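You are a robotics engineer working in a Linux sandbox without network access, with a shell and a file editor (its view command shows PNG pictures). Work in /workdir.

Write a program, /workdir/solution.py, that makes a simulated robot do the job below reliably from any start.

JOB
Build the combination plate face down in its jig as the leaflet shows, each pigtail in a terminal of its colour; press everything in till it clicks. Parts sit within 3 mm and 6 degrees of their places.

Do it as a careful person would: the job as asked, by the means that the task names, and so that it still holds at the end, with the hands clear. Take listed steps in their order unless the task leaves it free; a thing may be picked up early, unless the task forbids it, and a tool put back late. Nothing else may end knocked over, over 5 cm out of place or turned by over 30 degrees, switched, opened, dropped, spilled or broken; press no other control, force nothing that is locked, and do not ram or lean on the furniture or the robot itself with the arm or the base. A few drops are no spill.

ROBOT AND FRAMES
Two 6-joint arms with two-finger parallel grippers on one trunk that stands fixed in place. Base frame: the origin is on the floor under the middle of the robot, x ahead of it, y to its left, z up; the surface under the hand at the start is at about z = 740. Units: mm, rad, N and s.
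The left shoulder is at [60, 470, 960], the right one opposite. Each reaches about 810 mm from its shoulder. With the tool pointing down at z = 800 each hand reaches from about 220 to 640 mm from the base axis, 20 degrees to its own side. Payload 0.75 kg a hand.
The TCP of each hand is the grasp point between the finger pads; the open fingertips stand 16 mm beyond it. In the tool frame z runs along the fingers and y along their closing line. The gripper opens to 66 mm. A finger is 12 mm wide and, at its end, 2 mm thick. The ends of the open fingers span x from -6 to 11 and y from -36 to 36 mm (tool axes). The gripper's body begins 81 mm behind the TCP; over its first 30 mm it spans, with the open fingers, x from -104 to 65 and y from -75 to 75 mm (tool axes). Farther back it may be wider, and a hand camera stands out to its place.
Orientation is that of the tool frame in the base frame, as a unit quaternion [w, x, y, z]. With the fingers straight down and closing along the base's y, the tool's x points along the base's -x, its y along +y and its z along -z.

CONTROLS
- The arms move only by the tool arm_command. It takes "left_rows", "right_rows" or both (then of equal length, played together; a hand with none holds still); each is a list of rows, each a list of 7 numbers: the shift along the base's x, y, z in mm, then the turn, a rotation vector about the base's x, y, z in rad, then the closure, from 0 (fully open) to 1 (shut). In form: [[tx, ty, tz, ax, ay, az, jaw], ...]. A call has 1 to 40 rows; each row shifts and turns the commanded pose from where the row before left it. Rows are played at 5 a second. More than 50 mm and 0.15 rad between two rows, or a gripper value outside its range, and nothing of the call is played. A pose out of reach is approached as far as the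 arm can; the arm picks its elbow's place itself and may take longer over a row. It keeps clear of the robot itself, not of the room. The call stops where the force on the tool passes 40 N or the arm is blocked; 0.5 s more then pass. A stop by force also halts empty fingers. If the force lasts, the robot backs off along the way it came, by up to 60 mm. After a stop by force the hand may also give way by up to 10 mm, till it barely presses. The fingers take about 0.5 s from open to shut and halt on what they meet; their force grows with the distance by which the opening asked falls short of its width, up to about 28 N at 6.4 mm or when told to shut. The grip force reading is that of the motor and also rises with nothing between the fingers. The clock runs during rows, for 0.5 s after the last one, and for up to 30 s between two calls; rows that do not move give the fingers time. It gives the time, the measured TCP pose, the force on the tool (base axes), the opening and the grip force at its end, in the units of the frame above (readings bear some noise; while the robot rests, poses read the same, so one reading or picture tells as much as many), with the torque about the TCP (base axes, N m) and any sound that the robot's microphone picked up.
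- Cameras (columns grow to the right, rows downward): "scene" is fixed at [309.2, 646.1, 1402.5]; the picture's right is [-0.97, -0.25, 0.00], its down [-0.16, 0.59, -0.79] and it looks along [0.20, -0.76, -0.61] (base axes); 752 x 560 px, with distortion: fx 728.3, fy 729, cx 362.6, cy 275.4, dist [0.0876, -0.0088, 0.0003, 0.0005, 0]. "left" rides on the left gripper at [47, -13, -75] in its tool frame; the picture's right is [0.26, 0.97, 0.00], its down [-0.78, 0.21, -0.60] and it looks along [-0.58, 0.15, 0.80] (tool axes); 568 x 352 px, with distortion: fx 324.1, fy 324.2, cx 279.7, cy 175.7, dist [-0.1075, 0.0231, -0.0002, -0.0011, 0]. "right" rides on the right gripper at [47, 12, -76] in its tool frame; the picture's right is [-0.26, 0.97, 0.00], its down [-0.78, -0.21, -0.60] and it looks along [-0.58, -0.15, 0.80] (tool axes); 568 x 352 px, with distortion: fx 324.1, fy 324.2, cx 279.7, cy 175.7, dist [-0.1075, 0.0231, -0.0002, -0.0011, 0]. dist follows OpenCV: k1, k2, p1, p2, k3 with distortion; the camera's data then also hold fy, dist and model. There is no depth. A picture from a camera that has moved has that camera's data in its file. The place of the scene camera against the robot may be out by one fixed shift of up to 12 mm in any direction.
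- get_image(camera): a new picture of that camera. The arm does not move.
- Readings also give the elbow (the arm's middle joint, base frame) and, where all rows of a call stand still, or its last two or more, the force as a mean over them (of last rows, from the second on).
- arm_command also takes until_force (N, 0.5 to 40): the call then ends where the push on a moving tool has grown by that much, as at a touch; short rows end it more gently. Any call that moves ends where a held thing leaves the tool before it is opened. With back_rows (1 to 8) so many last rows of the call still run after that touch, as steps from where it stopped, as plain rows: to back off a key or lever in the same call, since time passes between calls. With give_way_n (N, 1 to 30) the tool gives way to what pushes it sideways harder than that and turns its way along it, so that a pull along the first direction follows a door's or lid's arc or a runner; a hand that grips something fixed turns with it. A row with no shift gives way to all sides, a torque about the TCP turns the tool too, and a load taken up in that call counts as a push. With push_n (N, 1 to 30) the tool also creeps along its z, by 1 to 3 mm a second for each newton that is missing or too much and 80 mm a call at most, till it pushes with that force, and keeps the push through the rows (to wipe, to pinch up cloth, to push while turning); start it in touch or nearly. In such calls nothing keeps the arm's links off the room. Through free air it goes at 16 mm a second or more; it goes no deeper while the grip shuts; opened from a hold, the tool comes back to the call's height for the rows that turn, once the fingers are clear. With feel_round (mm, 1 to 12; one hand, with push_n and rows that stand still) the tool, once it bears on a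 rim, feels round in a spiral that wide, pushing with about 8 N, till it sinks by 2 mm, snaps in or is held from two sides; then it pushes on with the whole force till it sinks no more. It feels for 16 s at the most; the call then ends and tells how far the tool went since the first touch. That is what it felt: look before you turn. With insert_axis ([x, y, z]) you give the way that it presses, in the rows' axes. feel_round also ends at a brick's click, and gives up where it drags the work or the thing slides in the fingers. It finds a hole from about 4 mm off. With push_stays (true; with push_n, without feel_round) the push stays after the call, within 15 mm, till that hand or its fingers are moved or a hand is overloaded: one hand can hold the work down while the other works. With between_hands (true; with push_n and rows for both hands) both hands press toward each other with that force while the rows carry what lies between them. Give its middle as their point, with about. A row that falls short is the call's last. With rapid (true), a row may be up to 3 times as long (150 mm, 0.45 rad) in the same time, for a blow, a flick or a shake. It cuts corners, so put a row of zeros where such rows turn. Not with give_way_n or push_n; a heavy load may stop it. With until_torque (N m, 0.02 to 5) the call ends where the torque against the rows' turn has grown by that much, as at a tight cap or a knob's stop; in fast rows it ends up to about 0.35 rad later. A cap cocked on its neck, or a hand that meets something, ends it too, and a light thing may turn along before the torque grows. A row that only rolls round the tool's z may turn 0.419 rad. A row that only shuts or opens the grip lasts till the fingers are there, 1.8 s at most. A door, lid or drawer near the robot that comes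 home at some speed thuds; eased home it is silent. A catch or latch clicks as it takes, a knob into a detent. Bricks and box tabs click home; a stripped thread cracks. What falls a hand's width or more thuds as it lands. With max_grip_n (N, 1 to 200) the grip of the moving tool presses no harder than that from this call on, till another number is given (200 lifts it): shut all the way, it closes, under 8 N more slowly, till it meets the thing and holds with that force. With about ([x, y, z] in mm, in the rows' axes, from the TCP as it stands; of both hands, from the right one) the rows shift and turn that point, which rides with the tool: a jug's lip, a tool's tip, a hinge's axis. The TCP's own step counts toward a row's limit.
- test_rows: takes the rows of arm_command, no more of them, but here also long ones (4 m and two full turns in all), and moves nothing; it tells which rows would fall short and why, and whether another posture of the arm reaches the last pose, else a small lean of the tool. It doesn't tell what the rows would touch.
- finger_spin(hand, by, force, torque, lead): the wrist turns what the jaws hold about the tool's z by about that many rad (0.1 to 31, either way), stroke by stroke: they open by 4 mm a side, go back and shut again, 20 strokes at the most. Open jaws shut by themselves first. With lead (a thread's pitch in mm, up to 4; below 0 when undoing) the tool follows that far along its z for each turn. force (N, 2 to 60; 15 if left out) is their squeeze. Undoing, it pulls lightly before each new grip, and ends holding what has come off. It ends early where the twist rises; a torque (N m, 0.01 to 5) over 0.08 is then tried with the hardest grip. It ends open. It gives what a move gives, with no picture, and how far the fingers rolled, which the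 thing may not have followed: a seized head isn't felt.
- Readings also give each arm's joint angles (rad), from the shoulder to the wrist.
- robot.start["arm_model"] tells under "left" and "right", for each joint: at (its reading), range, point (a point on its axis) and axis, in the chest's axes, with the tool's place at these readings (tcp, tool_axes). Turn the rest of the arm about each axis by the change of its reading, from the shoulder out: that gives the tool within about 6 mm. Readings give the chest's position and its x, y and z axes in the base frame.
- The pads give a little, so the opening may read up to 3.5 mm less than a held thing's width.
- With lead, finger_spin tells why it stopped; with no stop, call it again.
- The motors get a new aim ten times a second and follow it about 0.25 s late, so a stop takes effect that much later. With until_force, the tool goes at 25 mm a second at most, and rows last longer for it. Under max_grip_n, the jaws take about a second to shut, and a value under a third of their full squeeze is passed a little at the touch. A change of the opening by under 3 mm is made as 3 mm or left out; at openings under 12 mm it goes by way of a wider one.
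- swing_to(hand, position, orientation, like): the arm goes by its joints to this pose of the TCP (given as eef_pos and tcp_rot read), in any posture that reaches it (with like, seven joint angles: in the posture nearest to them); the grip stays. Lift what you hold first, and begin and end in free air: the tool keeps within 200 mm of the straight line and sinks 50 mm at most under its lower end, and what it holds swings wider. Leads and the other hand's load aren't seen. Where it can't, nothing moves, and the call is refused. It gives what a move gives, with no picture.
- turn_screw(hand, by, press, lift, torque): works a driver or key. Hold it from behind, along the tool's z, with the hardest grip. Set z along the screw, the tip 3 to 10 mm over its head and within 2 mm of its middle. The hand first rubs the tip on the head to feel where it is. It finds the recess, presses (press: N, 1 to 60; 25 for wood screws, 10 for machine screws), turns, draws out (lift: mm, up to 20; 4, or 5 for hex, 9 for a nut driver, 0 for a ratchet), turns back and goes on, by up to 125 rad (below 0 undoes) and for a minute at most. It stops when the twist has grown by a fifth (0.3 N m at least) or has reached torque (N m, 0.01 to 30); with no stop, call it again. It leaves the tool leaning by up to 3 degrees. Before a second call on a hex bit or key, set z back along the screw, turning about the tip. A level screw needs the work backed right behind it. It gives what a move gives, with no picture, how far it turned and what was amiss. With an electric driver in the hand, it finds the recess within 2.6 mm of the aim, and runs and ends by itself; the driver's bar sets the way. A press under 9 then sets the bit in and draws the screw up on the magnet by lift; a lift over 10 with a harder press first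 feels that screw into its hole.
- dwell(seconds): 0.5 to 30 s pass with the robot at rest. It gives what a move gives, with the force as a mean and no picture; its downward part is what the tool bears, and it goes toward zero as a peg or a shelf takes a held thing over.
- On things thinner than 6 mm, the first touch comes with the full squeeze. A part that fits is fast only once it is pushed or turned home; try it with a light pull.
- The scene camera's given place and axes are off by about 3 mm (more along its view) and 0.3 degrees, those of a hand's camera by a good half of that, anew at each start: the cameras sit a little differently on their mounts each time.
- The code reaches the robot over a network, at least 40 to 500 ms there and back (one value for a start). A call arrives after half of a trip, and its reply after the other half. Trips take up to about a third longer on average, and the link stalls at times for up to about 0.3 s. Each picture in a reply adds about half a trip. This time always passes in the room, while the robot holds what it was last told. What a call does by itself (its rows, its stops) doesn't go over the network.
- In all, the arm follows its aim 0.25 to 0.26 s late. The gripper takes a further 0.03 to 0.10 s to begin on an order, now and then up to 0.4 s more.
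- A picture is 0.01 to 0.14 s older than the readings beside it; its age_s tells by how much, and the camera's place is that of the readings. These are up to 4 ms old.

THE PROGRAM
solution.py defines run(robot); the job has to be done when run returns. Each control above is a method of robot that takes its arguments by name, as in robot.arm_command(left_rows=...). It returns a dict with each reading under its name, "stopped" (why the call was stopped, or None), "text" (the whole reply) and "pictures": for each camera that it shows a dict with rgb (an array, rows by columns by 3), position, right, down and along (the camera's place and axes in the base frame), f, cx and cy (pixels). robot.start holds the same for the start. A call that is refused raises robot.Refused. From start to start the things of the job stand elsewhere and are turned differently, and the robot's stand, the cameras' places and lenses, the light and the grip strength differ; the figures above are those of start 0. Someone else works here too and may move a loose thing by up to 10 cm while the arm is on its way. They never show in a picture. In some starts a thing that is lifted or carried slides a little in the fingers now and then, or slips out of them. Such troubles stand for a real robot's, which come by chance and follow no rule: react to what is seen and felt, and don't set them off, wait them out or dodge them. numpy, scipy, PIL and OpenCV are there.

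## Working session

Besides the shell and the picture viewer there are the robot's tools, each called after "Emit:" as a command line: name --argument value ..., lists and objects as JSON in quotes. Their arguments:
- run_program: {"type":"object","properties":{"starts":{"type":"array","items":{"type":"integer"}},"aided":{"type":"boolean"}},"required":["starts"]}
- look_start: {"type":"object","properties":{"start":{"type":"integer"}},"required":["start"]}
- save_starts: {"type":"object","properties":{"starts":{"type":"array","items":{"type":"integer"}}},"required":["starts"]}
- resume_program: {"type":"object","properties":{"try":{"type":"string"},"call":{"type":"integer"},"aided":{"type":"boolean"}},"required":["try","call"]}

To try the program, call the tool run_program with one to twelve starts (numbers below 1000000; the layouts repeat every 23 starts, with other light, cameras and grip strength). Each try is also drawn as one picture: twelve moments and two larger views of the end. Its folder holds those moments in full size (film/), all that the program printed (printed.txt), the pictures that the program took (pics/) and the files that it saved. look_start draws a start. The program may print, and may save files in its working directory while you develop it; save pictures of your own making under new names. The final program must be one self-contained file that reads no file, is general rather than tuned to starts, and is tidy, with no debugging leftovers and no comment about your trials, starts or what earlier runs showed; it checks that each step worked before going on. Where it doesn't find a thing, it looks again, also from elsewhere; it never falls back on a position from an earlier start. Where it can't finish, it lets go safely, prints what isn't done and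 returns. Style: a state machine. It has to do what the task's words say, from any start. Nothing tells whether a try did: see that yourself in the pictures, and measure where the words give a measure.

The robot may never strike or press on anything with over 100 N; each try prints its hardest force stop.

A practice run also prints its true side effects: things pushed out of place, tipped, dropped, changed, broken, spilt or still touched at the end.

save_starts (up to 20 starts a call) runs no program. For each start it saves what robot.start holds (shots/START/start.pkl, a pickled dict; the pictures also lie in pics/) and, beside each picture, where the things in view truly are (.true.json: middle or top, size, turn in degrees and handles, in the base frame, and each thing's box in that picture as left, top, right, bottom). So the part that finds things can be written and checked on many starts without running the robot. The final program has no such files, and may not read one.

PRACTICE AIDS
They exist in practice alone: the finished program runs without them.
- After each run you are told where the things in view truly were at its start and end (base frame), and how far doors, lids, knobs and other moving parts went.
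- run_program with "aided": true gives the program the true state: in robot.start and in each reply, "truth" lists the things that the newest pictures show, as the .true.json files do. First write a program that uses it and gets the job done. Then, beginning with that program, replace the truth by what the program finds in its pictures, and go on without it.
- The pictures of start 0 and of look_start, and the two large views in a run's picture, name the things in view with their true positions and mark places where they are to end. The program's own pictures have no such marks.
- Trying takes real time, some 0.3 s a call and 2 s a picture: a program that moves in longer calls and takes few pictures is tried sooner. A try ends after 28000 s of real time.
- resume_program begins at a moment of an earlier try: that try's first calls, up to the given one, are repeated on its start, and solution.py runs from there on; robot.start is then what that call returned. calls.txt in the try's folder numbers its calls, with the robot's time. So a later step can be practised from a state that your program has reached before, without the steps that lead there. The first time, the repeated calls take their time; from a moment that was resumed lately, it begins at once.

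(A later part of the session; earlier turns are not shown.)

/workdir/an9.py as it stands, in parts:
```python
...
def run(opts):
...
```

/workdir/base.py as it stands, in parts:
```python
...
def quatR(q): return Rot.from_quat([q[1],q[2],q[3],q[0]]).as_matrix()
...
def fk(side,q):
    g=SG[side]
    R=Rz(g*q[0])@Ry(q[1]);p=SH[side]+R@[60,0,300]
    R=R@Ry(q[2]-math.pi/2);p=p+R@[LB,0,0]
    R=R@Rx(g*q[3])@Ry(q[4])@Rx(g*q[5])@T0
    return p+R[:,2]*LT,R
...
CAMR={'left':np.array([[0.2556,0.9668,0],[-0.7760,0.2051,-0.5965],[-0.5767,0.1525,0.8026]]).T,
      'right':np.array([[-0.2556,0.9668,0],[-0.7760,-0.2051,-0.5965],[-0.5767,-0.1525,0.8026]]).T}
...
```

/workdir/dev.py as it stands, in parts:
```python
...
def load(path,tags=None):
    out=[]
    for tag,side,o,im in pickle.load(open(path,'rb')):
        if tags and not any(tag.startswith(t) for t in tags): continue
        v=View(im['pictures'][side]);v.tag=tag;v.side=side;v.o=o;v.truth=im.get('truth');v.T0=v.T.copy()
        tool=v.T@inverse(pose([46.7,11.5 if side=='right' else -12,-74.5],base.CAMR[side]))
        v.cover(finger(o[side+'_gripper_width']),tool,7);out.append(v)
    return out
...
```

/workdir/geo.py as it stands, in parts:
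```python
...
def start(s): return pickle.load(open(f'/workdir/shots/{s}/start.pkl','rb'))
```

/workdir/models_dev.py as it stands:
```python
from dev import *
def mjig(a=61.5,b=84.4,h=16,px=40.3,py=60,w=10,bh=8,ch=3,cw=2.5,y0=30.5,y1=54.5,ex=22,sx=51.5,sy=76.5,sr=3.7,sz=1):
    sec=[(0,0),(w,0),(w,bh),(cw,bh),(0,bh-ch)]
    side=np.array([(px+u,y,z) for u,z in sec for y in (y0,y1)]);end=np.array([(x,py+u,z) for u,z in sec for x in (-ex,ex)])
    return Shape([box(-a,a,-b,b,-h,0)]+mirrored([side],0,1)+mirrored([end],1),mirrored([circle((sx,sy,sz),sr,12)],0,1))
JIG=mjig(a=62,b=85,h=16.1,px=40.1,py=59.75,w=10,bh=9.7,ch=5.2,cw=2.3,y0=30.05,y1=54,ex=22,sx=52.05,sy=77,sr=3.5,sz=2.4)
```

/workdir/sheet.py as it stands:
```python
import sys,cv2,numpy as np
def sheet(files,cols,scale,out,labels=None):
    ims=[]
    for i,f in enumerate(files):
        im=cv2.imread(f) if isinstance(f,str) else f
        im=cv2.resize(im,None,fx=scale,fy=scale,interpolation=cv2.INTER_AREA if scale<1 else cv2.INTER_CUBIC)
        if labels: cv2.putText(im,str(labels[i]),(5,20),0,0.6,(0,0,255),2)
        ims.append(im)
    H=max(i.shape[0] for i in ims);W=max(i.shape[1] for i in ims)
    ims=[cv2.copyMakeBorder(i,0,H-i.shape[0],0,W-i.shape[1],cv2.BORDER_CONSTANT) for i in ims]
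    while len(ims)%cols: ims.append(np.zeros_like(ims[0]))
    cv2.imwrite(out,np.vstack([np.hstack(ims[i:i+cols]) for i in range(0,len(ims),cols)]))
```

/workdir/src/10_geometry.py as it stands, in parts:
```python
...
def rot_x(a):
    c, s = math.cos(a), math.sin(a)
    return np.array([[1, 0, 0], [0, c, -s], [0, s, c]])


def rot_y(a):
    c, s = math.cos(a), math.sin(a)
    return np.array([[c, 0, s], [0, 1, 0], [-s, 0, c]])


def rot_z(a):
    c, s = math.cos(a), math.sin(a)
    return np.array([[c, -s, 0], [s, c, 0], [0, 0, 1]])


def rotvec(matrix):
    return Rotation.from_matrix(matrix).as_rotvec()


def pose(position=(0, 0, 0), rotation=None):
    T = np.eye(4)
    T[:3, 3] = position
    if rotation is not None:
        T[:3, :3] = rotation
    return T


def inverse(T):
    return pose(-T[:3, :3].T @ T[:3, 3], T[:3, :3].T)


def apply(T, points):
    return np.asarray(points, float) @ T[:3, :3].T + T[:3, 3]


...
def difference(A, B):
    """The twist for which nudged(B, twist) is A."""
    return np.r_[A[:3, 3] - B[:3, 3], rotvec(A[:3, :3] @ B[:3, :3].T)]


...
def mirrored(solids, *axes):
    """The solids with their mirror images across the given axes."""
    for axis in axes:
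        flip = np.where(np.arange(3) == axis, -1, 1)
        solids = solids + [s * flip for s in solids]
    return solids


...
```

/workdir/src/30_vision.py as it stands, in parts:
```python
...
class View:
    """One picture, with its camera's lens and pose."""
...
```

View /workdir/v/a.png

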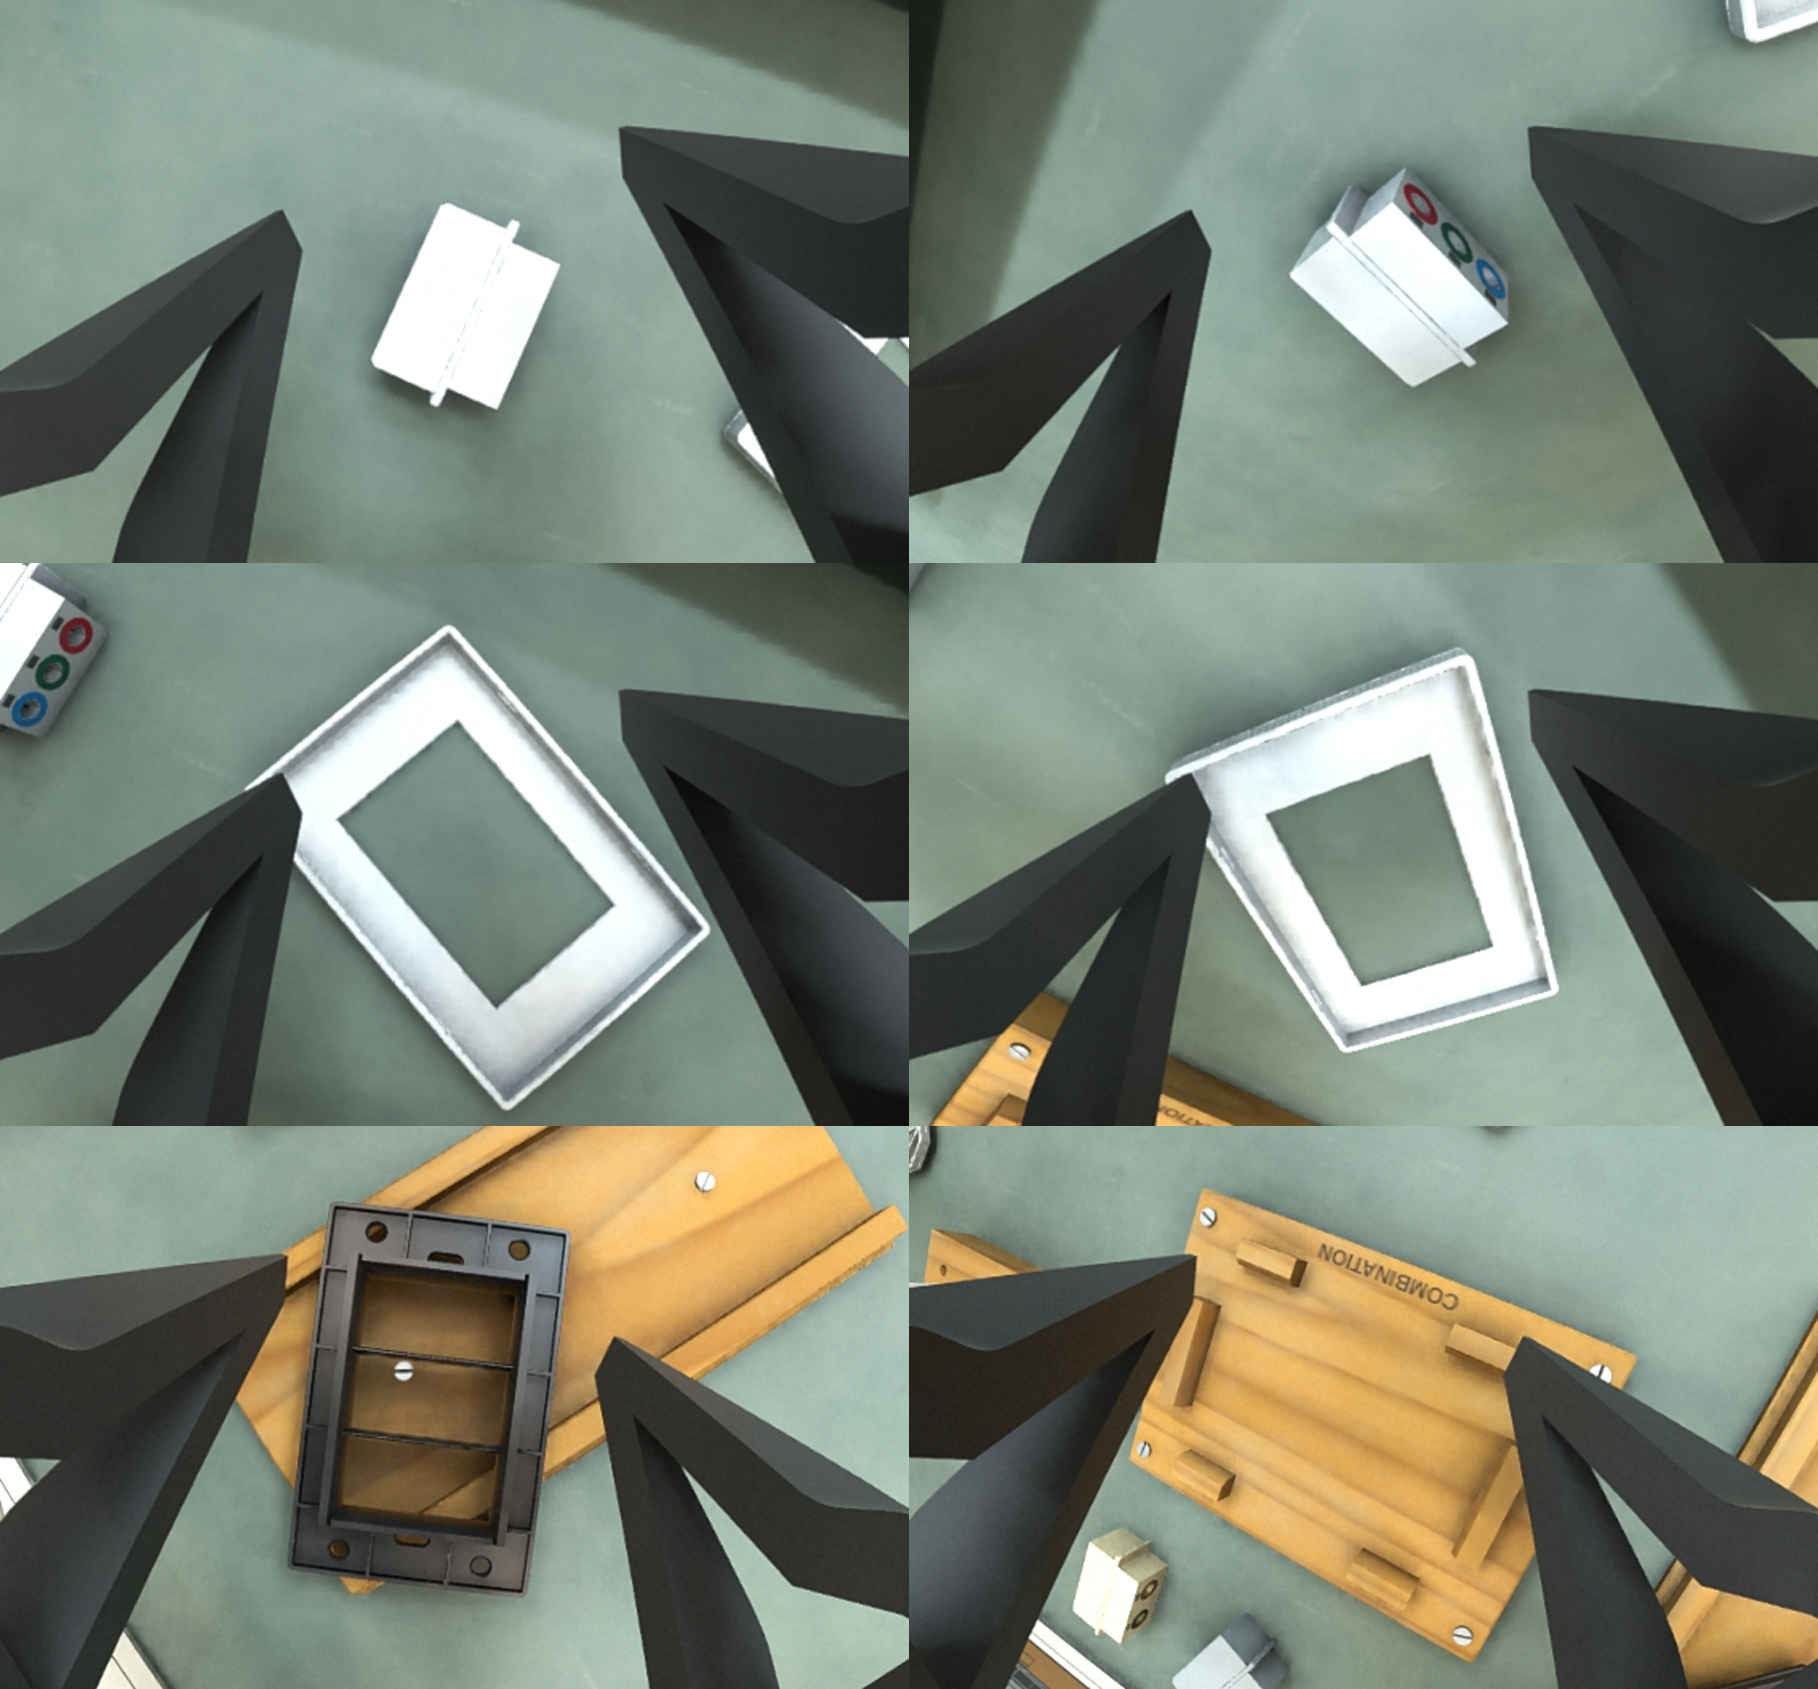

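```bash
cd /workdir; cat an7.py an8.py an9.py; cat exp.py; python3 - <<'E'
import pickle
s=pickle.load(open('shots/0/start.pkl','rb'))
print(s.keys())
print(s['arm_model'])
print(s['text'][:1500])
E
```

```text
from models_dev import *
out={}
for st,J in ((0,pose([489,-32,756])),(22,pose([489,18,756]))):
    V=load(f'runs/007_start{st}/log.pkl',['jig'])
    for side in ('right','left'):
        vs=[v for v in V if v.side==side];G=J
        for rep in range(2):
            fs=[]
            for v in vs:
                best=None
                for k in range(1 if rep==0 else 3):
                    g=G if k==0 else nudged(G,np.r_[np.random.randn(3)*3,np.random.randn(3)*.01])
                    f=fit_shape([v],JIG,g,spread(6,2),search=25,reaches=(8,6,4,3,2,2));f=fit_shape([v],JIG,f.T,spread(10,5),reaches=(2,1.5,1.5,1.5))
                    if best is None or f.support>best.support: best=f
                fs.append(best)
            good=[difference(f.T,J) for f in fs if f.support>0.65];G=nudged(J,np.median(good,0))
        print(st,side,np.round([f.support for f in fs],2))
        out[st,side]=[(v.o,v.T,f.T,f.information,J) for v,f in zip(vs,fs) if f.support>0.62]
pickle.dump(out,open('cal.pkl','wb'))
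from dev import *
from scipy.optimize import least_squares
C=pickle.load(open('cal.pkl','rb'))
def chain(side,q):
    g=base.SG[side];o=base.SH[side];ax=[];pt=[]
    R=rot_z(g*q[0]);ax.append(g*UP);pt.append(o)
    ax.append(R[:,1]);pt.append(o);R=R@rot_y(q[1]);p=o+R@[60,0,300]
    ax.append(R[:,1]);pt.append(p);R=R@rot_y(q[2]-math.pi/2);p=p+R@[300,0,0]
    ax.append(g*R[:,0]);pt.append(p);R=R@rot_x(g*q[3]);ax.append(R[:,1]);pt.append(p);R=R@rot_y(q[4]);ax.append(g*R[:,0]);pt.append(p)
    R=R@rot_x(g*q[5])@base.T0
    return pose(p+R[:,2]*199.7,R),np.array(ax),np.array(pt)
if __name__=='__main__':
  for (st,side),D in C.items():
    print(st,side)
    for o,Tc,Tf,I,J in D:
        q=np.array(o[side+'_joint angles'])[[0,1,3,4,5,6]]
        E=J@inverse(Tf);T=pose(o[side+'_eef_pos'],base.quatR(o[side+'_tcp_rot']));d=difference(E@T,T)
        Tw=T@pose([0,0,-199.7]);dw=difference(E@Tw,Tw)
        Jp=np.linalg.inv(I+spread(10,5))
        if st==0: print(q,'tcp',d[:3].round(1),'wrist',dw[:3].round(1),'rot',(d[3:]/DEG).round(1),'sd',np.sqrt(np.diag(Jp))[[2,3]]*[1,57])
from an8 import *
def readq(o,side,Tc):
    q=np.array(o[side+'_joint angles'])[[0,1,3,4,5,6]];q0=q.copy()
    T=Tc@inverse(pose([47.6,14.1,-75.2] if side=='right' else [46.1,-12.5,-75.5],base.CAMR[side]))
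    for i in range(3):
        F,ax,pt=chain(side,q);Jm=np.vstack([np.cross(ax,F[:3,3]-pt).T,ax.T]);W=np.diag([1/.15]*3+[1/.0007]*3)
        q=q+np.linalg.lstsq(np.vstack([W@Jm,np.eye(6)/.003]),np.r_[W@difference(T,F),(q0-q)/.003],rcond=None)[0]
    return q
def grav(side,q):
    F,ax,pt=chain(side,q);ms=[(0.8,(pt[1]+pt[2])/2,2),(0.7,(pt[2]+pt[3])/2,3),(0.9,apply(F,[0,0,-120]),6)]
    return np.array([sum(m*9.81e-3*(np.cross(c-pt[j],-UP)@ax[j]) for m,c,n in ms if j<n) for j in range(6)])
def run(opts):
  print(opts)
  for (st,side),D in C.items():
    Q=[readq(o,side,Tc) for o,Tc,*_ in D];G=[grav(side,q) for q in Q]
    cam=pose([47,12 if side=='right' else -12,-75.5],base.CAMR[side])
    def res(x,raw=False):
        r=[]
        for (o,Tc,Tf,I,J),q,g in zip(D,Q,G):
            qq=q+x[:6]*.01
            if 'g' in opts: qq=qq+np.r_[0,x[15:20]]*g*.003
            if 's' in opts: qq=qq+x[20:26]*.01*(q-[.8,.8,1,0,1,0])
            F=chain(side,qq)[0]
            if 'b' in opts: F=nudged(pose(base.SH[side]),np.r_[0,0,x[26],x[27:29]*.01,0])@pose(-base.SH[side])@F
            if 't' in opts: F=F@pose([0,0,0],rot(x[29:32]*.01))
            Cw=F@nudged(cam,np.r_[x[6:9],x[9:12]*.003])
            Jt=nudged(J,np.r_[x[12:14],0,0,0,x[14]*.01])
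            d=difference(Tf,Tc@inverse(Cw)@Jt)
            cov=np.linalg.inv(I+spread(10,5))*4+np.diag([.4,.4,.4,.001,.001,.001])**2
            r.append(d*[1,1,1,57,57,57] if raw else np.linalg.solve(np.linalg.cholesky(cov),d))
        if raw: return np.array(r)
        return np.r_[np.ravel(r),x/np.r_[[3]*6,[2]*3,[1]*3,3,3,.5,[1]*17]]
    r=least_squares(res,np.zeros(32));x=r.x
    print(st,side,'cost %.0f'%(2*r.cost),'rms',np.sqrt((res(x,True)**2).mean(0)),'off deg',x[:6]*.573,'cam',x[6:9],x[9:12]*.17,'jig',x[12:15])
    if opts: print('     ',x[15:20]*3 if 'g' in opts else '',x[20:26] if 's' in opts else '',x[26:29] if 'b' in opts else '',x[29:32] if 't' in opts else '')
if __name__=='__main__':
    for o in ('','g','s','b','gsbt'): run(o)
def lean_ori(az,t,roll):
    return Rz(az)@Ry(-t)@DOWN@Rz(roll)
def plan(side,J,rng,n):
    P=[]
    while len(P)<n:
        a0=math.atan2(J[1]-SH[side][1],J[0]-SH[side][0])
        az=a0+rng.uniform(-0.9,0.9);t=D(rng.uniform(0,45));roll=rng.uniform(-2.9,2.9)
        R=lean_ori(az,t,roll);v=R@CAMR[side][:,2]
        if v[2]>-0.55: continue
        dist=rng.uniform(170,260)
        p=J+rng.uniform(-15,15,3)*[1,1,0]-v*dist+R@CAMR[side][:,1]*dist*0.15-R@CAMP[side]
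        q=ik(side,p,R)
        if q is None or reach(side,p,R)>595 or (q<LIM[:,0]+.1).any() or (q>LIM[:,1]-.1).any() or abs(q[3])>1.2 or q[4]<0.3: continue
        B=np.array([[x,y,z] for x in (-110,65) for y in (-75,75) for z in (-81,-150)]+[[0,-36,16],[0,36,16]])@R.T+p
        if B[:,2].min()<800 or ((B-[J[0]+200,0,740])@[-0.855,0,0.52]).min()<25: continue
        if B[B[:,1]<J[1]-60,2].min(initial=1000)<860: continue
        P.append((p,R,q))
    P.sort(key=lambda b:b[2][5])
    return P
def run(robot):
    A={'left':Arm(robot,'left'),'right':Arm(robot,'right')}
    home={'left':[330,350,1000],'right':[330,-350,1000]}
    b=[t for t in robot.start['truth'] if t['name']=='blue pigtail'][0]['centre']
    J=np.array([b[0]-59,b[1]+136,755.])
    rng=np.random.default_rng(0)
    for s in A: A[s].swing(np.array(home[s],float),ori(0))
    for side in ('right','left'):
        a=A[side]
        a.swing(np.array([330,SH[side][1]*0.3,900]),ori(0))
        if J[1]==-32:
          for jaw in (0,0.25,0.5,0.75,1,0):
            a.go(jaw=jaw,hold=4);a.snap(f'jaw{jaw}')
        for p,R,q in plan(side,J,rng,18):
            up=np.array([0,0,50.]);up[:2]=unit(SH[side][:2]-p[:2])*15
            a.swing(p+up,R);a.go(p,R,hold=3);a.snap('jig');a.go(p+up)
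        a.swing(np.array(home[side],float),ori(0))
    dump()
dict_keys(['stopped', 'text', 'time', 'left_eef_pos', 'left_tcp_rot', 'left_wrist_force', 'left_wrist_torque', 'left_gripper_width', 'left_grasp_force', 'left_joint angles', 'left_elbow', 'right_eef_pos', 'right_tcp_rot', 'right_wrist_force', 'right_wrist_torque', 'right_gripper_width', 'right_grasp_force', 'right_joint angles', 'right_elbow', 'chest position', 'chest axes', 'pictures', 'arm_model'])
{'left': {'at': [0.95504, 0.53878, 0.0, 0.90286, 0.0, 1.71514, 0.95278], 'range': [[-3.05433, 3.05433], [-1.81514, 1.22173], [0.0, 0.0], [0.03491, 3.10669], [-3.05433, 3.05433], [-1.8326, 2.19911], [-3.05433, 3.05433]], 'point': [[60.0, 470.0, -48.0], [60.0, 470.0, 0.0], [60.0, 470.0, 0.0], [178.4, 302.6, 227.0], [292.9, 140.7, 252.7], [350.2, 59.7, 265.6], [349.3, 61.0, 160.9]], 'axis': [[0.0, 0.0, -1.0], [0.8164, 0.5775, 0.0], [0.0, 0.0, 0.0], [0.8164, 0.5775, 0.0], [-0.5727, 0.8096, -0.1289], [0.8164, 0.5775, 0.0], [0.0087, -0.0124, 0.9999]], 'slides': [False, False, False, False, False, False, False], 'tcp': [348.6, 62.2, 65.9], 'tool_axes': [[-1.0, 0.0015, 0.0079], [0.0016, 0.9999, 0.0124], [-0.0079, 0.0124, -0.9999]]}, 'right': {'at': [0.69586, 0.07383, 0.0, 1.51128, -0.00035, 1.56923, 0.69482], 'range': [[-3.05433, 3.05433], [-1.81514, 1.22173], [0.0, 0.0], [0.03491, 3.10669], [-3.05433, 3.05433], [-1.8326, 2.19911], [-3.05433, 3.05433]], 'point': [[60.0, -470.0, -48.1], [60.0, -470.0, 0.0], [60.0, -470.0, 0.0], [122.5, -417.8, 294.8], [276.0, -289.6, 292.0], [352.8, -225.5, 290.5], [351.8, -226.4, 185.8]], 'axis': [[0.0, 0.0, 1.0], [-0.641, 0.7675, 0.0], [0.0, 0.0, 0.0], [-0.641, 0.7675, 0.0], [0.7674, 0.641, -0.0142], [-0.641, 0.7675, -0.0004], [-0.0094, -0.0084, -0.9999]], 'slides': [False, False, False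, False, False, False, False], 'tcp': [351.0, -227.2, 90.8], 'tool_axes': [[-1.0, -0.0002, 0.0087], [-0.0002, 1.0, -0.0084], [-0.0086, -0.0084, -0.9999]]}}
time: 0.0
left_eef_pos: [348.4, 62.3, 1026.0]
left_tcp_rot: [-0.004, 0.001, 1.0, 0.006]
left_wrist_force: [-0.2, -0.3, -0.2]
left_wrist_torque: [0.0, 0.0, 0.0]
left_gripper_width: 66.0
left_grasp_force: 0.0
left_joint angles: [0.955, 0.539, 0.0, 0.902, 0.0, 1.716, 0.953]
left_elbow: [178.1, 302.9, 1187.1]
right_eef_pos: [351.1, -227.0, 1050.8]
right_tcp_rot: [-0.004, 0.0, 1.0, -0.004]
right_wrist_force: [-0.2, -0.3, -0.3]
right_wrist_torque: [-0.05, -0.05, 0.04]
right_gripper_width: 66.0
right_grasp_force: 0.0
right_joint angles: [0.696, 0.073, 0.0, 1.511, 0.0, 1.569, 0.695]
right_elbow: [123.0, -417.8, 1254.9]
chest position: [-0.0, 0.0, 959.9]
chest axes: [[1.0, 0.0004, 0.0], [-0.0004, 1.0, 0.0], [0.0, 0.0, 1.0]]
```

```bash
cd /workdir; python3 - <<'E'
import pickle,numpy as np
np.set_printoptions(precision=4,suppress=True,linewidth=200)
for i in list(range(0,26,2))+[46]:
    s=pickle.load(open(f'shots/{i}/start.pkl','rb'));m=s['arm_model']
    out=[]
    for side in m:
        P=np.array(m[side]['point']);t=np.array(m[side]['tcp'])
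        e=P[3]-P[1];a=np.arctan2(np.hypot(*e[:2]),e[2])-m[side]['at'][1]
        out+=[P[1],np.round([np.linalg.norm(e)*np.sin(a),np.linalg.norm(e)*np.cos(a),np.linalg.norm(P[5]-P[3]),np.linalg.norm(t-P[5])],2)]
    print(i,s['chest position'],s['chest axes'][0],s['chest axes'][2],*out)
print(s['pictures']['right'].keys())
print(s['text'])
E
grep -m3 -n "" runs/007_start0/calls.txt; ls runs/007_start0
```

```text
0 [-0.0, 0.0, 959.9] [1.0, 0.0004, 0.0] [0.0, 0.0, 1.0] [ 60. 470.   0.] [ 59.52 300.05 300.01 199.72] [  60. -470.    0.] [ 59.46 300.   300.06 199.72]
2 [-0.1, -0.0, 960.1] [1.0, 0.0, 0.0] [0.0, 0.0, 1.0] [ 60. 470.   0.] [ 59.57 299.97 299.96 199.72] [  60. -470.    0.] [ 59.51 300.05 300.06 199.72]
4 [-0.2, -0.1, 960.1] [1.0, 0.0, 0.0] [0.0, 0.0, 1.0] [ 60. 470.   0.] [ 59.53 300.02 299.98 199.72] [  60. -470.    0.] [ 59.61 300.01 299.98 199.72]
6 [0.1, 0.1, 960.0] [1.0, 0.0, 0.0] [0.0, 0.0, 1.0] [ 60. 470.   0.] [ 59.58 299.98 299.96 199.72] [  60. -470.    0.] [ 59.55 300.05 299.99 199.72]
8 [0.2, 0.1, 960.1] [1.0, 0.0, 0.0] [0.0, 0.0, 1.0] [ 60. 470.   0.] [ 59.61 299.99 299.99 199.73] [  60. -470.    0.] [ 59.57 299.96 299.97 199.71]
10 [0.2, -0.0, 960.0] [1.0, 0.0, 0.0] [0.0, 0.0, 1.0] [ 60. 470.   0.] [ 59.59 300.01 299.98 199.83] [  60. -470.    0.] [ 59.56 300.03 300.02 199.71]
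12 [-0.1, 0.0, 959.9] [1.0, 0.0, 0.0] [0.0, 0.0, 1.0] [ 60. 470.   0.] [ 59.51 299.96 300.04 199.72] [  60. -470.    0.] [ 59.51 299.95 300.02 199.82]
14 [-0.1, -0.1, 959.7] [1.0, 0.0, 0.0] [0.0, 0.0, 1.0] [ 60. 470.   0.] [ 59.59 300.01 300.01 199.72] [  60. -470.    0.] [ 59.58 300.05 299.94 199.81]
16 [0.1, 0.0, 960.0] [1.0, 0.0, 0.0] [0.0, 0.0, 1.0] [ 60. 470.   0.] [ 59.59 299.99 299.92 199.72] [  60. -470.    0.] [ 59.51 300.01 299.99 199.72]
18 [0.1, 0.1, 960.0] [1.0, 0.0, 0.0] [0.0, 0.0, 1.0] [ 60. 470.   0.] [ 59.53 300.04 299.95 199.83] [  60. -470.    0.] [ 59.56 300.   300.   199.71]
20 [0.1, 0.2, 959.9] [1.0, 0.0004, 0.0] [0.0, 0.0, 1.0] [ 60. 470.   0.] [ 59.57 299.99 299.97 199.72] [  60. -470.    0.] [ 59.56 299.96 300.01 199.71]
22 [0.0, 0.1, 960.2] [1.0, 0.0, 0.0] [0.0, 0.0, 1.0] [ 60. 470.   0.] [ 59.58 300.03 299.9  199.82] [  60. -470.    0.] [ 59.57 300.   300.02 199.72]
24 [-0.0, -0.1, 959.9] [1.0, 0.0, 0.0] [0.0, 0.0, 1.0] [ 60. 470.   0.] [ 59.52 300.   300.06 199.72] [  60. -470.    0.] [ 59.59 300.04 299.97 199.71]
46 [-0.0, 0.0, 960.1] [1.0, 0.0004, 0.0] [0.0, 0.0, 1.0] [ 60. 470.   0.] [ 59.58 299.96 300.   199.72] [  60. -470.    0.] [ 59.55 299.99 299.99 199.71]
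dict_keys(['position', 'right', 'down', 'along', 'f', 'cx', 'cy', 'fy', 'dist', 'model', 'age_s', 'rgb'])
time: 0.0
left_eef_pos: [351.4, 46.0, 1015.1]
left_tcp_rot: [-0.004, 0.0, 1.0, 0.006]
left_wrist_force: [0.9, -0.8, 0.1]
left_wrist_torque: [0.02, 0.01, 0.01]
left_gripper_width: 66.0
left_grasp_force: 0.1
left_joint angles: [0.969, 0.609, 0.0, 0.819, 0.0, 1.73, 0.967]
left_elbow: [184.9, 288.0, 1171.9]
right_eef_pos: [354.3, -221.9, 1043.6]
right_tcp_rot: [-0.005, 0.0, 1.0, -0.004]
right_wrist_force: [0.4, -0.1, 0.5]
right_wrist_torque: [-0.02, 0.0, -0.02]
right_gripper_width: 66.0
right_grasp_force: 0.0
right_joint angles: [0.7, 0.094, 0.0, 1.51, 0.0, 1.552, 0.7]
right_elbow: [127.1, -413.9, 1253.1]
chest position: [-0.0, 0.0, 960.1]
chest axes: [[1.0, 0.0004, 0.0], [-0.0004, 1.0, 0.0], [0.0, 0.0, 1.0]]
1:1 2.0 s swing_to
2:2 3.4 s swing_to
3:3 4.8 s swing_to
calls.txt
film
film.png
log.pkl
pics
printed.txt
solution.py
```

```bash
cd /workdir; cat > a.py <<'E'
from dev import *
for i in list(range(0,26,3))+[46]:
    s=pickle.load(open(f'shots/{i}/start.pkl','rb'));m=s['arm_model'];out=[]
    for side in m:
        T=pose(np.array(m[side]['tcp'])+[0,0,960],Rotation.from_matrix(np.array(m[side]['tool_axes']).T).as_matrix())
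        C=inverse(T)@View(s['pictures'][side]).T
        out+=[C[:3,3],rotvec(C[:3,:3]@base.CAMR[side].T)/DEG,np.array(s[side+'_eef_pos'])-T[:3,3],(np.array(s[side+'_joint angles'])-m[side]['at']).round(4)*1000]
    print(i,*out)
for st in (0,22):
  V=load(f'runs/007_start{st}/log.pkl',['jig'])
  for side in ('left','right'):
    D=[]
    for v in V:
        if v.side!=side: continue
        T=pose(v.o[side+'_eef_pos'],base.quatR(v.o[side+'_tcp_rot']));C=inverse(T)@v.T
        D.append(np.r_[C[:3,3],rotvec(C[:3,:3]@base.CAMR[side].T)/DEG])
    print(st,side,np.mean(D,0),np.std(D,0))
E
python3 a.py
```

```text
0 [ 46.28 -12.33 -75.49] [ 0.    0.03 -0.08] [-0.2  0.1  0.1] [-0.   0.2  0.  -0.9  0.   0.9  0.2] [ 47.45  14.28 -75.11] [-0.01  0.02 -0.02] [0.1 0.2 0. ] [ 0.1 -0.8  0.  -0.3  0.4 -0.2  0.2]
3 [ 46.23 -12.52 -75.45] [ 0.01  0.01 -0.09] [ 0.2  0.  -0.1] [ 0.  -0.1  0.   0.7  1.1  0.4  0.7] [ 47.67  14.36 -75.25] [ 0.03  0.01 -0.04] [0.1 0.3 0.1] [ 0.1 -0.3  0.   0.2  1.  -0.2  1.1]
6 [ 46.08 -12.78 -75.39] [ 0.01 -0.05  0.02] [0.  0.1 0. ] [-0.1  0.1  0.  -0.1  0.5  0.  -0.2] [ 47.51  14.27 -75.03] [ 0.02 -0.04  0.04] [ 0.   0.  -0.1] [ 0.4  0.7  0.  -0.3 -1.  -1.  -0.3]
9 [ 46.17 -12.14 -75.3 ] [-0.05  0.06 -0.02] [-0.1  0.1  0. ] [ 0.2 -0.4  0.   0.3  0.9 -0.2  0.1] [ 47.69  14.12 -75.12] [-0.03  0.06  0.01] [0.  0.4 0. ] [-0.2 -1.1  0.   0.5  0.5 -0.2  0.7]
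12 [ 46.42 -12.52 -75.23] [ 0.04 -0.01 -0.02] [-0.1 -0.2  0.1] [0.2 0.2 0.  0.6 1.  0.6 0.5] [ 47.58  14.1  -75.43] [ 0.04 -0.01  0.03] [0.1 0.  0.2] [-0.6  0.1  0.  -1.2 -0.4  0.4 -0.9]
15 [ 46.08 -12.63 -75.62] [ 0.02 -0.06 -0.03] [ 0.1  0.  -0.1] [-0.6  1.3  0.  -0.3  0.5  0.6 -0. ] [ 47.53  14.08 -75.32] [ 0.02 -0.07  0.03] [ 0.   0.2 -0.2] [ 0.7 -0.7  0.   0.5  0.2  0.9 -0.6]
18 [ 46.38 -12.44 -75.37] [-0.08 -0.   -0.03] [0.1 0.  0. ] [ 0.5 -0.6  0.  -1.2  0.  -0.6  0.2] [ 47.67  14.09 -75.28] [-0.06 -0.01 -0.  ] [ 0.  -0.1 -0.1] [-1.2  0.2  0.   0.5 -0.6 -0.3  0.4]
21 [ 46.15 -12.62 -75.4 ] [ 0.04 -0.01 -0.09] [0.2 0.1 0.1] [ 0.8 -0.2  0.  -0.4  0.4 -1.1 -0.1] [ 47.57  14.27 -75.36] [ 0.02  0.01 -0.04] [0.  0.  0.3] [-0.   0.4  0.  -0.9 -0.4 -0.3  0.6]
24 [ 46.05 -12.57 -75.43] [ 0.02  0.03 -0.03] [ 0.   0.1 -0.3] [ 0.6 -0.3  0.  -0.8 -1.1 -0.8  0.6] [ 47.53  14.09 -75.16] [0.03 0.03 0.02] [ 0.1 -0.1  0.1] [ 1.3  1.3  0.  -0.4 -0.1  0.1  0.5]
46 [ 46.08 -12.48 -75.41] [-0.04 -0.03 -0.02] [ 0.  -0.1  0. ] [ 0.3  0.2  0.   0.1  0.   1.1 -0.6] [ 47.45  14.26 -75.22] [-0.04 -0.04  0.02] [ 0.1  0.1 -0.1] [-0.6  0.3  0.   0.6  0.4  0.9 -0. ]
0 left [ 46.08 -12.55 -75.47  -0.02   0.01  -0.06] [0.12 0.16 0.17 0.05 0.05 0.04]
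0 right [ 47.65  14.07 -75.29   0.02  -0.01  -0.  ] [0.14 0.21 0.15 0.06 0.04 0.05]
22 left [ 46.1  -12.53 -75.44  -0.     0.01   0.02] [0.15 0.13 0.14 0.06 0.05 0.05]
22 right [ 47.59  14.1  -75.19  -0.    -0.02   0.06] [0.14 0.14 0.15 0.06 0.05 0.04]
```

```bash
cd /workdir; python3 -c "
from an9 import *
run('');run('b');run('gb')
" 2>&1 | cut -c1-230; python3 - <<'E'
import pickle
L=pickle.load(open('/workdir/runs/006_start1/log.pkl','rb'))
print(len(L),type(L[0]),[type(x) for x in L[0]])
E
sed -n '/^def run/,$p' runs/006_start1/solution.py | head -50
```

```text
0 right cost 32 rms [0.2  0.2  0.2  0.12 0.16 0.04] off deg [-0.84 -0.09  0.09  2.3   1.79  0.46] cam [ 0.55 -0.27  1.02] [-0.05  0.02  0.01] jig [-3.7   2.8  -0.74]
0 left cost 16 rms [0.1  0.13 0.17 0.09 0.11 0.03] off deg [ 0.19  0.13 -0.   -0.8   1.1  -2.28] cam [ 1.9  -0.71 -0.98] [ 0.03 -0.16  0.02] jig [-2.7   2.79  0.05]
22 right cost 18 rms [0.13 0.12 0.2  0.1  0.19 0.03] off deg [ 0.53  0.29 -0.09 -2.01 -0.23 -1.45] cam [ 0.38 -0.25  0.42] [-0.01 -0.06 -0.01] jig [2.22 0.3  0.24]
22 left cost 14 rms [0.08 0.15 0.18 0.08 0.12 0.05] off deg [-0.12  0.06  0.21 -0.16  0.73 -0.58] cam [-0.33  0.29  0.82] [ 0.05 -0.02  0.  ] jig [-1.67  2.64 -0.11]
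b
0 right cost 16 rms [0.1  0.15 0.16 0.09 0.12 0.03] off deg [-1.05 -0.31  0.13  2.18  1.82  0.11] cam [ 0.55 -0.52  1.18] [-0.01  0.03  0.01] jig [-2.84  1.71 -0.5 ]
        [-0.24  0.25  0.64] 
0 left cost 16 rms [0.1  0.13 0.17 0.09 0.11 0.03] off deg [ 0.2  -0.08  0.03 -0.79  1.1  -2.27] cam [ 1.9  -0.72 -0.74] [ 0.03 -0.17  0.02] jig [-2.76  2.81  0.06]
        [-0.    0.24  0.16] 
22 right cost 11 rms [0.1  0.09 0.16 0.08 0.12 0.03] off deg [ 0.67  0.15 -0.04 -1.94 -0.22 -1.21] cam [ 0.23 -0.13  0.48] [-0.05 -0.05 -0.01] jig [1.42 0.8  0.06]
        [-0.29 -0.39 -0.25] 
22 left cost 10 rms [0.11 0.1  0.13 0.07 0.08 0.04] off deg [-0.    0.14  0.24 -0.09  0.71 -0.39] cam [-0.23  0.15  0.98] [ 0.08 -0.06  0.  ] jig [-2.28  2.13  0.03]
        [ 0.03  0.11 -0.37] 
gb
0 right cost 16 rms [0.1  0.14 0.16 0.08 0.13 0.03] off deg [-1.05 -0.38  0.14  2.18  1.81  0.11] cam [ 0.56 -0.52  1.18] [-0.01  0.04  0.01] jig [-2.94  1.62 -0.5 ]
      [ 0.1   0.16  0.5   0.14 -0.  ]  [-0.31  0.28  0.62] 
0 left cost 16 rms [0.1  0.13 0.17 0.09 0.11 0.03] off deg [ 0.19 -0.04  0.02 -0.79  1.09 -2.28] cam [ 1.89 -0.71 -0.67] [ 0.03 -0.16  0.02] jig [-2.7   2.79  0.05]
      [-0.01  0.02  0.7   0.85  0.  ]  [0.06 0.19 0.12] 
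22 right cost 11 rms [0.1  0.09 0.15 0.08 0.12 0.03] off deg [ 0.67  0.17  0.06 -1.94 -0.21 -1.21] cam [ 0.21 -0.14  0.53] [-0.05 -0.05 -0.01] jig [1.49 0.86 0.07]
      [-0.01 -0.55  0.12  0.16 -0.  ]  [-0.23 -0.39 -0.25] 
22 left cost 10 rms [0.1  0.1  0.12 0.07 0.08 0.04] off deg [-0.01  0.1   0.36 -0.08  0.72 -0.41] cam [-0.25  0.17  1.01] [ 0.08 -0.06  0.  ] jig [-2.14  2.06  0.02]
      [ 0.03 -0.84 -0.54  0.48  0.  ]  [ 0.07  0.18 -0.31] 
120 <class 'tuple'> [<class 'str'>, <class 'dict'>, <class 'dict'>]
def run(robot):
    rng=np.random.default_rng(1)
    A={'left':Arm(robot,'left'),'right':Arm(robot,'right')}
    data=[]
    def rec(tag,qc,o): data.append((tag,{s:qc[s].copy() for s in qc},{k:v for k,v in o.items() if k not in('pictures','truth','text')}))
    for base in ([0.25,0.75,0.9,0.1,1.1,0.3],[0.2,0.95,0.7,0.3,1.1,-0.5],[0.3,0.1,1.7,-0.3,1.2,0.8],[0.25,0.5,1.4,0.6,0.7,2.2]):
        qc={s:np.array(base) for s in A}
        for s,a in A.items(): a.swing(*fk(s,qc[s]))
        def move(dq,tag,n=1,hold=0):
            rows={s:[] for s in A}
            for s in A:
                for i in range(n):
                    p0,R0=fk(s,qc[s]);qc[s]=qc[s]+dq/n;p1,R1=fk(s,qc[s])
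                    rows[s].append([float(v) for v in list(p1-p0)+list(rv(R1@R0.T))+[0]])
                rows[s]+=[[0.]*7]*hold
            o=robot.arm_command(left_rows=rows['left'],right_rows=rows['right'])
            if o['stopped'] or 'out of reach' in o['text']: print(o['text'])
            rec(tag,qc,o)
        sg=np.array([1,-1,1,1,1,1.])
        for k in range(2):
            move(sg*0.09,'big',3);rec('dwell',qc,robot.dwell(seconds=1));rec('dwell',qc,robot.dwell(seconds=3))
            for i in range(9): move(-sg*0.01,'small',1,2)
            sg=-sg
        for i in range(6):
            dq=rng.uniform(0.05,0.1,6)*rng.choice([-1,1],6)
            dq=np.where(abs(qc['left']+dq-base)>0.12,-dq,dq)
            move(dq,'rand',4,3)
    pickle.dump(data,open('log.pkl','wb'))
```

```bash
cd /workdir; cat > src/20_arm.py <<'E'


# ---------------------------------------------------------------------------
# The arms' kinematics and the hand's shape.
# ---------------------------------------------------------------------------

UPPER_ARM = np.array([59.55, 0.0, 300.0])
FOREARM = 300.0
HAND = 199.72
REACH = 599.0
JOINT_MIN = np.array([-1.2, -1.7, 0.2, -2.6, 0.2, -2.95])
JOINT_MAX = np.array([2.6, 1.15, 2.9, 2.6, 2.1, 2.95])
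WRIST_TO_TOOL = rot_y(math.pi / 2)
FULL_OPENING = 66.0


class Chain:
    """Kinematics of one six-joint arm; the left one mirrors the right."""

    def __init__(self, side):
        self.sign = 1.0 if side == 'right' else -1.0
        self.shoulder = np.array([60.0, -470.0 * self.sign, 960.0])

    def links(self, q):
        """The tool's pose, the six joint axes and a point on each."""
        g = self.sign
        upper = rot_z(g * q[0]) @ rot_y(q[1])
        lower = upper @ rot_y(q[2] - math.pi / 2)
        hand = lower @ rot_x(g * q[3]) @ rot_y(q[4])
        elbow = self.shoulder + upper @ UPPER_ARM
        wrist = elbow + lower[:, 0] * FOREARM
        tool = pose(wrist + hand[:, 0] * HAND, hand @ rot_x(g * q[5]) @ WRIST_TO_TOOL)
        axes = np.array([g * UP, upper[:, 1], upper[:, 1], g * lower[:, 0], hand[:, 1], g * hand[:, 0]])
        return tool, axes, np.array([self.shoulder, self.shoulder, elbow, wrist, wrist, wrist])

    def tool(self, q):
        return self.links(q)[0]

    def jacobian(self, q, point=None):
        """Twist of the hand, taken at a point, per unit of each joint."""
        tool, axes, points = self.links(q)
        point = tool[:3, 3] if point is None else point
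        return np.vstack([np.cross(axes, point - points).T, axes.T])

    def joints(self, T):
        """Joint angles for one tool pose or a stack of them, and the wrist's distance from the shoulder."""
        wrist = T[..., :3, 3] - T[..., :3, 2] * HAND - self.shoulder
        upper, bend = np.linalg.norm(UPPER_ARM), math.atan2(UPPER_ARM[0], UPPER_ARM[2])
        distance = np.linalg.norm(wrist, axis=-1)
        d = np.clip(distance, 50.0, upper + FOREARM - 0.01)
        waist = np.arctan2(wrist[..., 1], wrist[..., 0])
        shoulder = (np.arccos(wrist[..., 2] / distance) - bend
                    - np.arccos((upper ** 2 + d * d - FOREARM ** 2) / (2 * upper * d)))
        elbow = math.pi + bend - np.arccos((upper ** 2 + FOREARM ** 2 - d * d) / (2 * upper * FOREARM))
        lower = Rotation.from_euler('ZY', np.stack([waist, shoulder + elbow - math.pi / 2], -1).reshape(-1, 2))
        M = lower.inv().as_matrix().reshape(T[..., :3, :3].shape) @ T[..., :3, :3] @ WRIST_TO_TOOL.T
        twist, roll = np.arctan2(M[..., 1, 0], -M[..., 2, 0]), np.arctan2(M[..., 0, 1], M[..., 0, 2])
        pitch = np.arccos(np.clip(M[..., 0, 0], -1, 1))
        g = self.sign
        return np.stack([g * waist, shoulder, elbow, g * twist, pitch, g * roll], -1), distance

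    def weight_torques(self, q):
        """About what torque, in N m, the arm's own weight puts on each joint."""
        tool, axes, points = self.links(q)
        masses = ((0.8, (points[1] + points[2]) / 2, 2), (0.7, (points[2] + points[3]) / 2, 3),
                  (0.9, apply(tool, [0, 0, -120]), 6))
        return sum(kg * 9.81e-3 * (np.cross(centre - points, -UP) * axes).sum(1) * (np.arange(6) < carriers)
                   for kg, centre, carriers in masses)


def finger(opening):
    """The two fingers in the tool frame, as convex solids."""
    taper = [box(-2.3 - 0.215 * d, 7.3 + 0.228 * d, 0, 1.2 + 0.4 * d, 16 - d, 16 - d) for d in range(0, 81, 10)]
    knuckle = [(21, -41), (26, -46), (29.5, -50.7), (31, -54.8), (30, -58.5), (25, -63), (18, -67), (10, -50)]
    parts = [np.vstack(pair) for pair in zip(taper[:-1], taper[1:])]
    parts += [np.array([(x, y, z) for x, z in knuckle for y in (y0, y0 + 9)]) for y0 in (0, 9, 18)]
    return mirrored([p + [0, opening / 2, 0] for p in parts], 1)
E
cat > a.py <<'E'
from dev import *
for side in ('left','right'):
    c=Chain(side);q=np.array([.3,.5,1.,.4,.9,-2.]);T=c.tool(q);print(c.joints(T),c.joints(np.array([T,T]))[0][1],base.fk(side,q)[0]-T[:3,3],np.abs(base.fk(side,q)[1]-T[:3,:3]).max())
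def fuse(c,o,side):
    q0=np.array(o[side+'_joint angles'])[[0,1,3,4,5,6]];T=pose(o[side+'_eef_pos'],base.quatR(o[side+'_tcp_rot']))
    J=c.jacobian(q0)/np.array([.15]*3+[.001]*3)[:,None];r=difference(T,c.tool(q0))/np.array([.15]*3+[.001]*3)
    return q0+np.linalg.solve(J.T@J+np.eye(6)/.0007**2,J.T@r)
for st in (1,2,5):
  L=pickle.load(open(f'runs/006_start{st}/log.pkl','rb'))
  for side in ('left','right'):
    c=Chain(side);rows=[];prev=None
    for tag,qc,o in L:
        # command as the robot saw it: the pose that the old model gave
        p,R=base.fk(side,qc[side]);cmd=c.joints(pose(p,R))[0]
        q=fuse(c,o,side)
        if prev is not None and tag in('rand','big') and np.abs(cmd-prev).max()<0.15: rows.append((q-cmd,np.sign(cmd-prev),c.weight_torques(q)))
        prev=cmd
    E,S,G=map(np.array,zip(*rows));s=''
    for j in range(6):
        A=np.c_[G[:,j],-S[:,j],-S[:,j]*abs(G[:,j]),np.ones(len(G))]
        x=np.linalg.solve(A.T@A+np.diag([1e-3,1e-3,1e-2,1e-3]),A.T@E[:,j]*1000);s+=' | %.1f %.1f %.1f %.1f r%.1f'%(*x,np.std(A@x-E[:,j]*1000))
    print(st,side[0],s)
print(G.min(0),G.max(0))
E
python3 a.py
```

```text
(array([ 0.3,  0.5,  1. ,  0.4,  0.9, -2. ]), np.float64(557.553921915586)) [ 0.3  0.5  1.   0.4  0.9 -2. ] [ 0.37 -0.11 -0.2 ] 2.220446049250313e-16
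(array([ 0.3,  0.5,  1. ,  0.4,  0.9, -2. ]), np.float64(557.553921915586)) [ 0.3  0.5  1.   0.4  0.9 -2. ] [ 0.37  0.11 -0.2 ] 2.220446049250313e-16
1 l  | 0.0 2.7 0.0 -0.4 r1.2 | 3.0 9.2 1.3 1.2 r2.6 | -2.8 9.7 -1.1 18.3 r4.5 | 14.2 3.3 2.4 0.8 r2.3 | 13.5 4.6 4.3 -1.0 r3.4 | -0.0 2.1 -0.0 -0.2 r3.1
1 r  | 0.0 2.7 0.0 -0.4 r1.4 | 3.2 9.5 1.5 1.3 r2.2 | -0.9 17.3 -2.7 9.9 r3.3 | 10.5 2.3 4.9 0.6 r3.0 | 3.0 5.4 -4.2 1.4 r3.1 | 0.0 0.9 0.0 -0.9 r3.3
2 l  | 0.0 3.2 0.0 -0.8 r1.9 | 3.1 12.7 1.0 1.8 r3.6 | -3.5 77.2 -19.0 22.5 r7.0 | 11.4 2.2 -9.2 2.1 r2.8 | 7.0 1.0 12.7 -0.9 r4.7 | 0.0 3.3 -0.0 -2.4 r4.8
2 r  | 0.0 2.4 0.0 -0.7 r1.8 | 3.0 12.6 1.2 2.5 r4.3 | 13.9 -38.5 11.8 -46.6 r8.1 | 8.3 1.3 3.8 0.7 r2.9 | -2.0 5.0 2.0 2.7 r5.4 | -0.0 2.1 -0.0 -1.9 r3.6
5 l  | 0.0 2.9 0.0 0.0 r2.2 | 2.1 12.5 1.3 8.9 r6.2 | 30.6 -77.3 21.9 -108.5 r10.8 | 10.0 1.3 9.0 0.8 r3.2 | -12.6 6.3 -14.2 3.2 r6.1 | 0.0 2.8 0.0 -1.2 r4.5
5 r  | 0.0 3.0 0.0 -0.4 r2.0 | 3.0 9.9 1.6 4.0 r5.7 | -10.3 -2.8 2.8 44.6 r10.5 | 9.4 3.1 -0.7 1.4 r3.5 | 13.6 5.9 -7.0 -1.1 r6.7 | 0.0 2.1 -0.0 -0.4 r3.3
[ 0.    5.49  3.51 -0.3   0.   -0.  ] [0.   9.69 3.99 0.24 0.33 0.  ]
```

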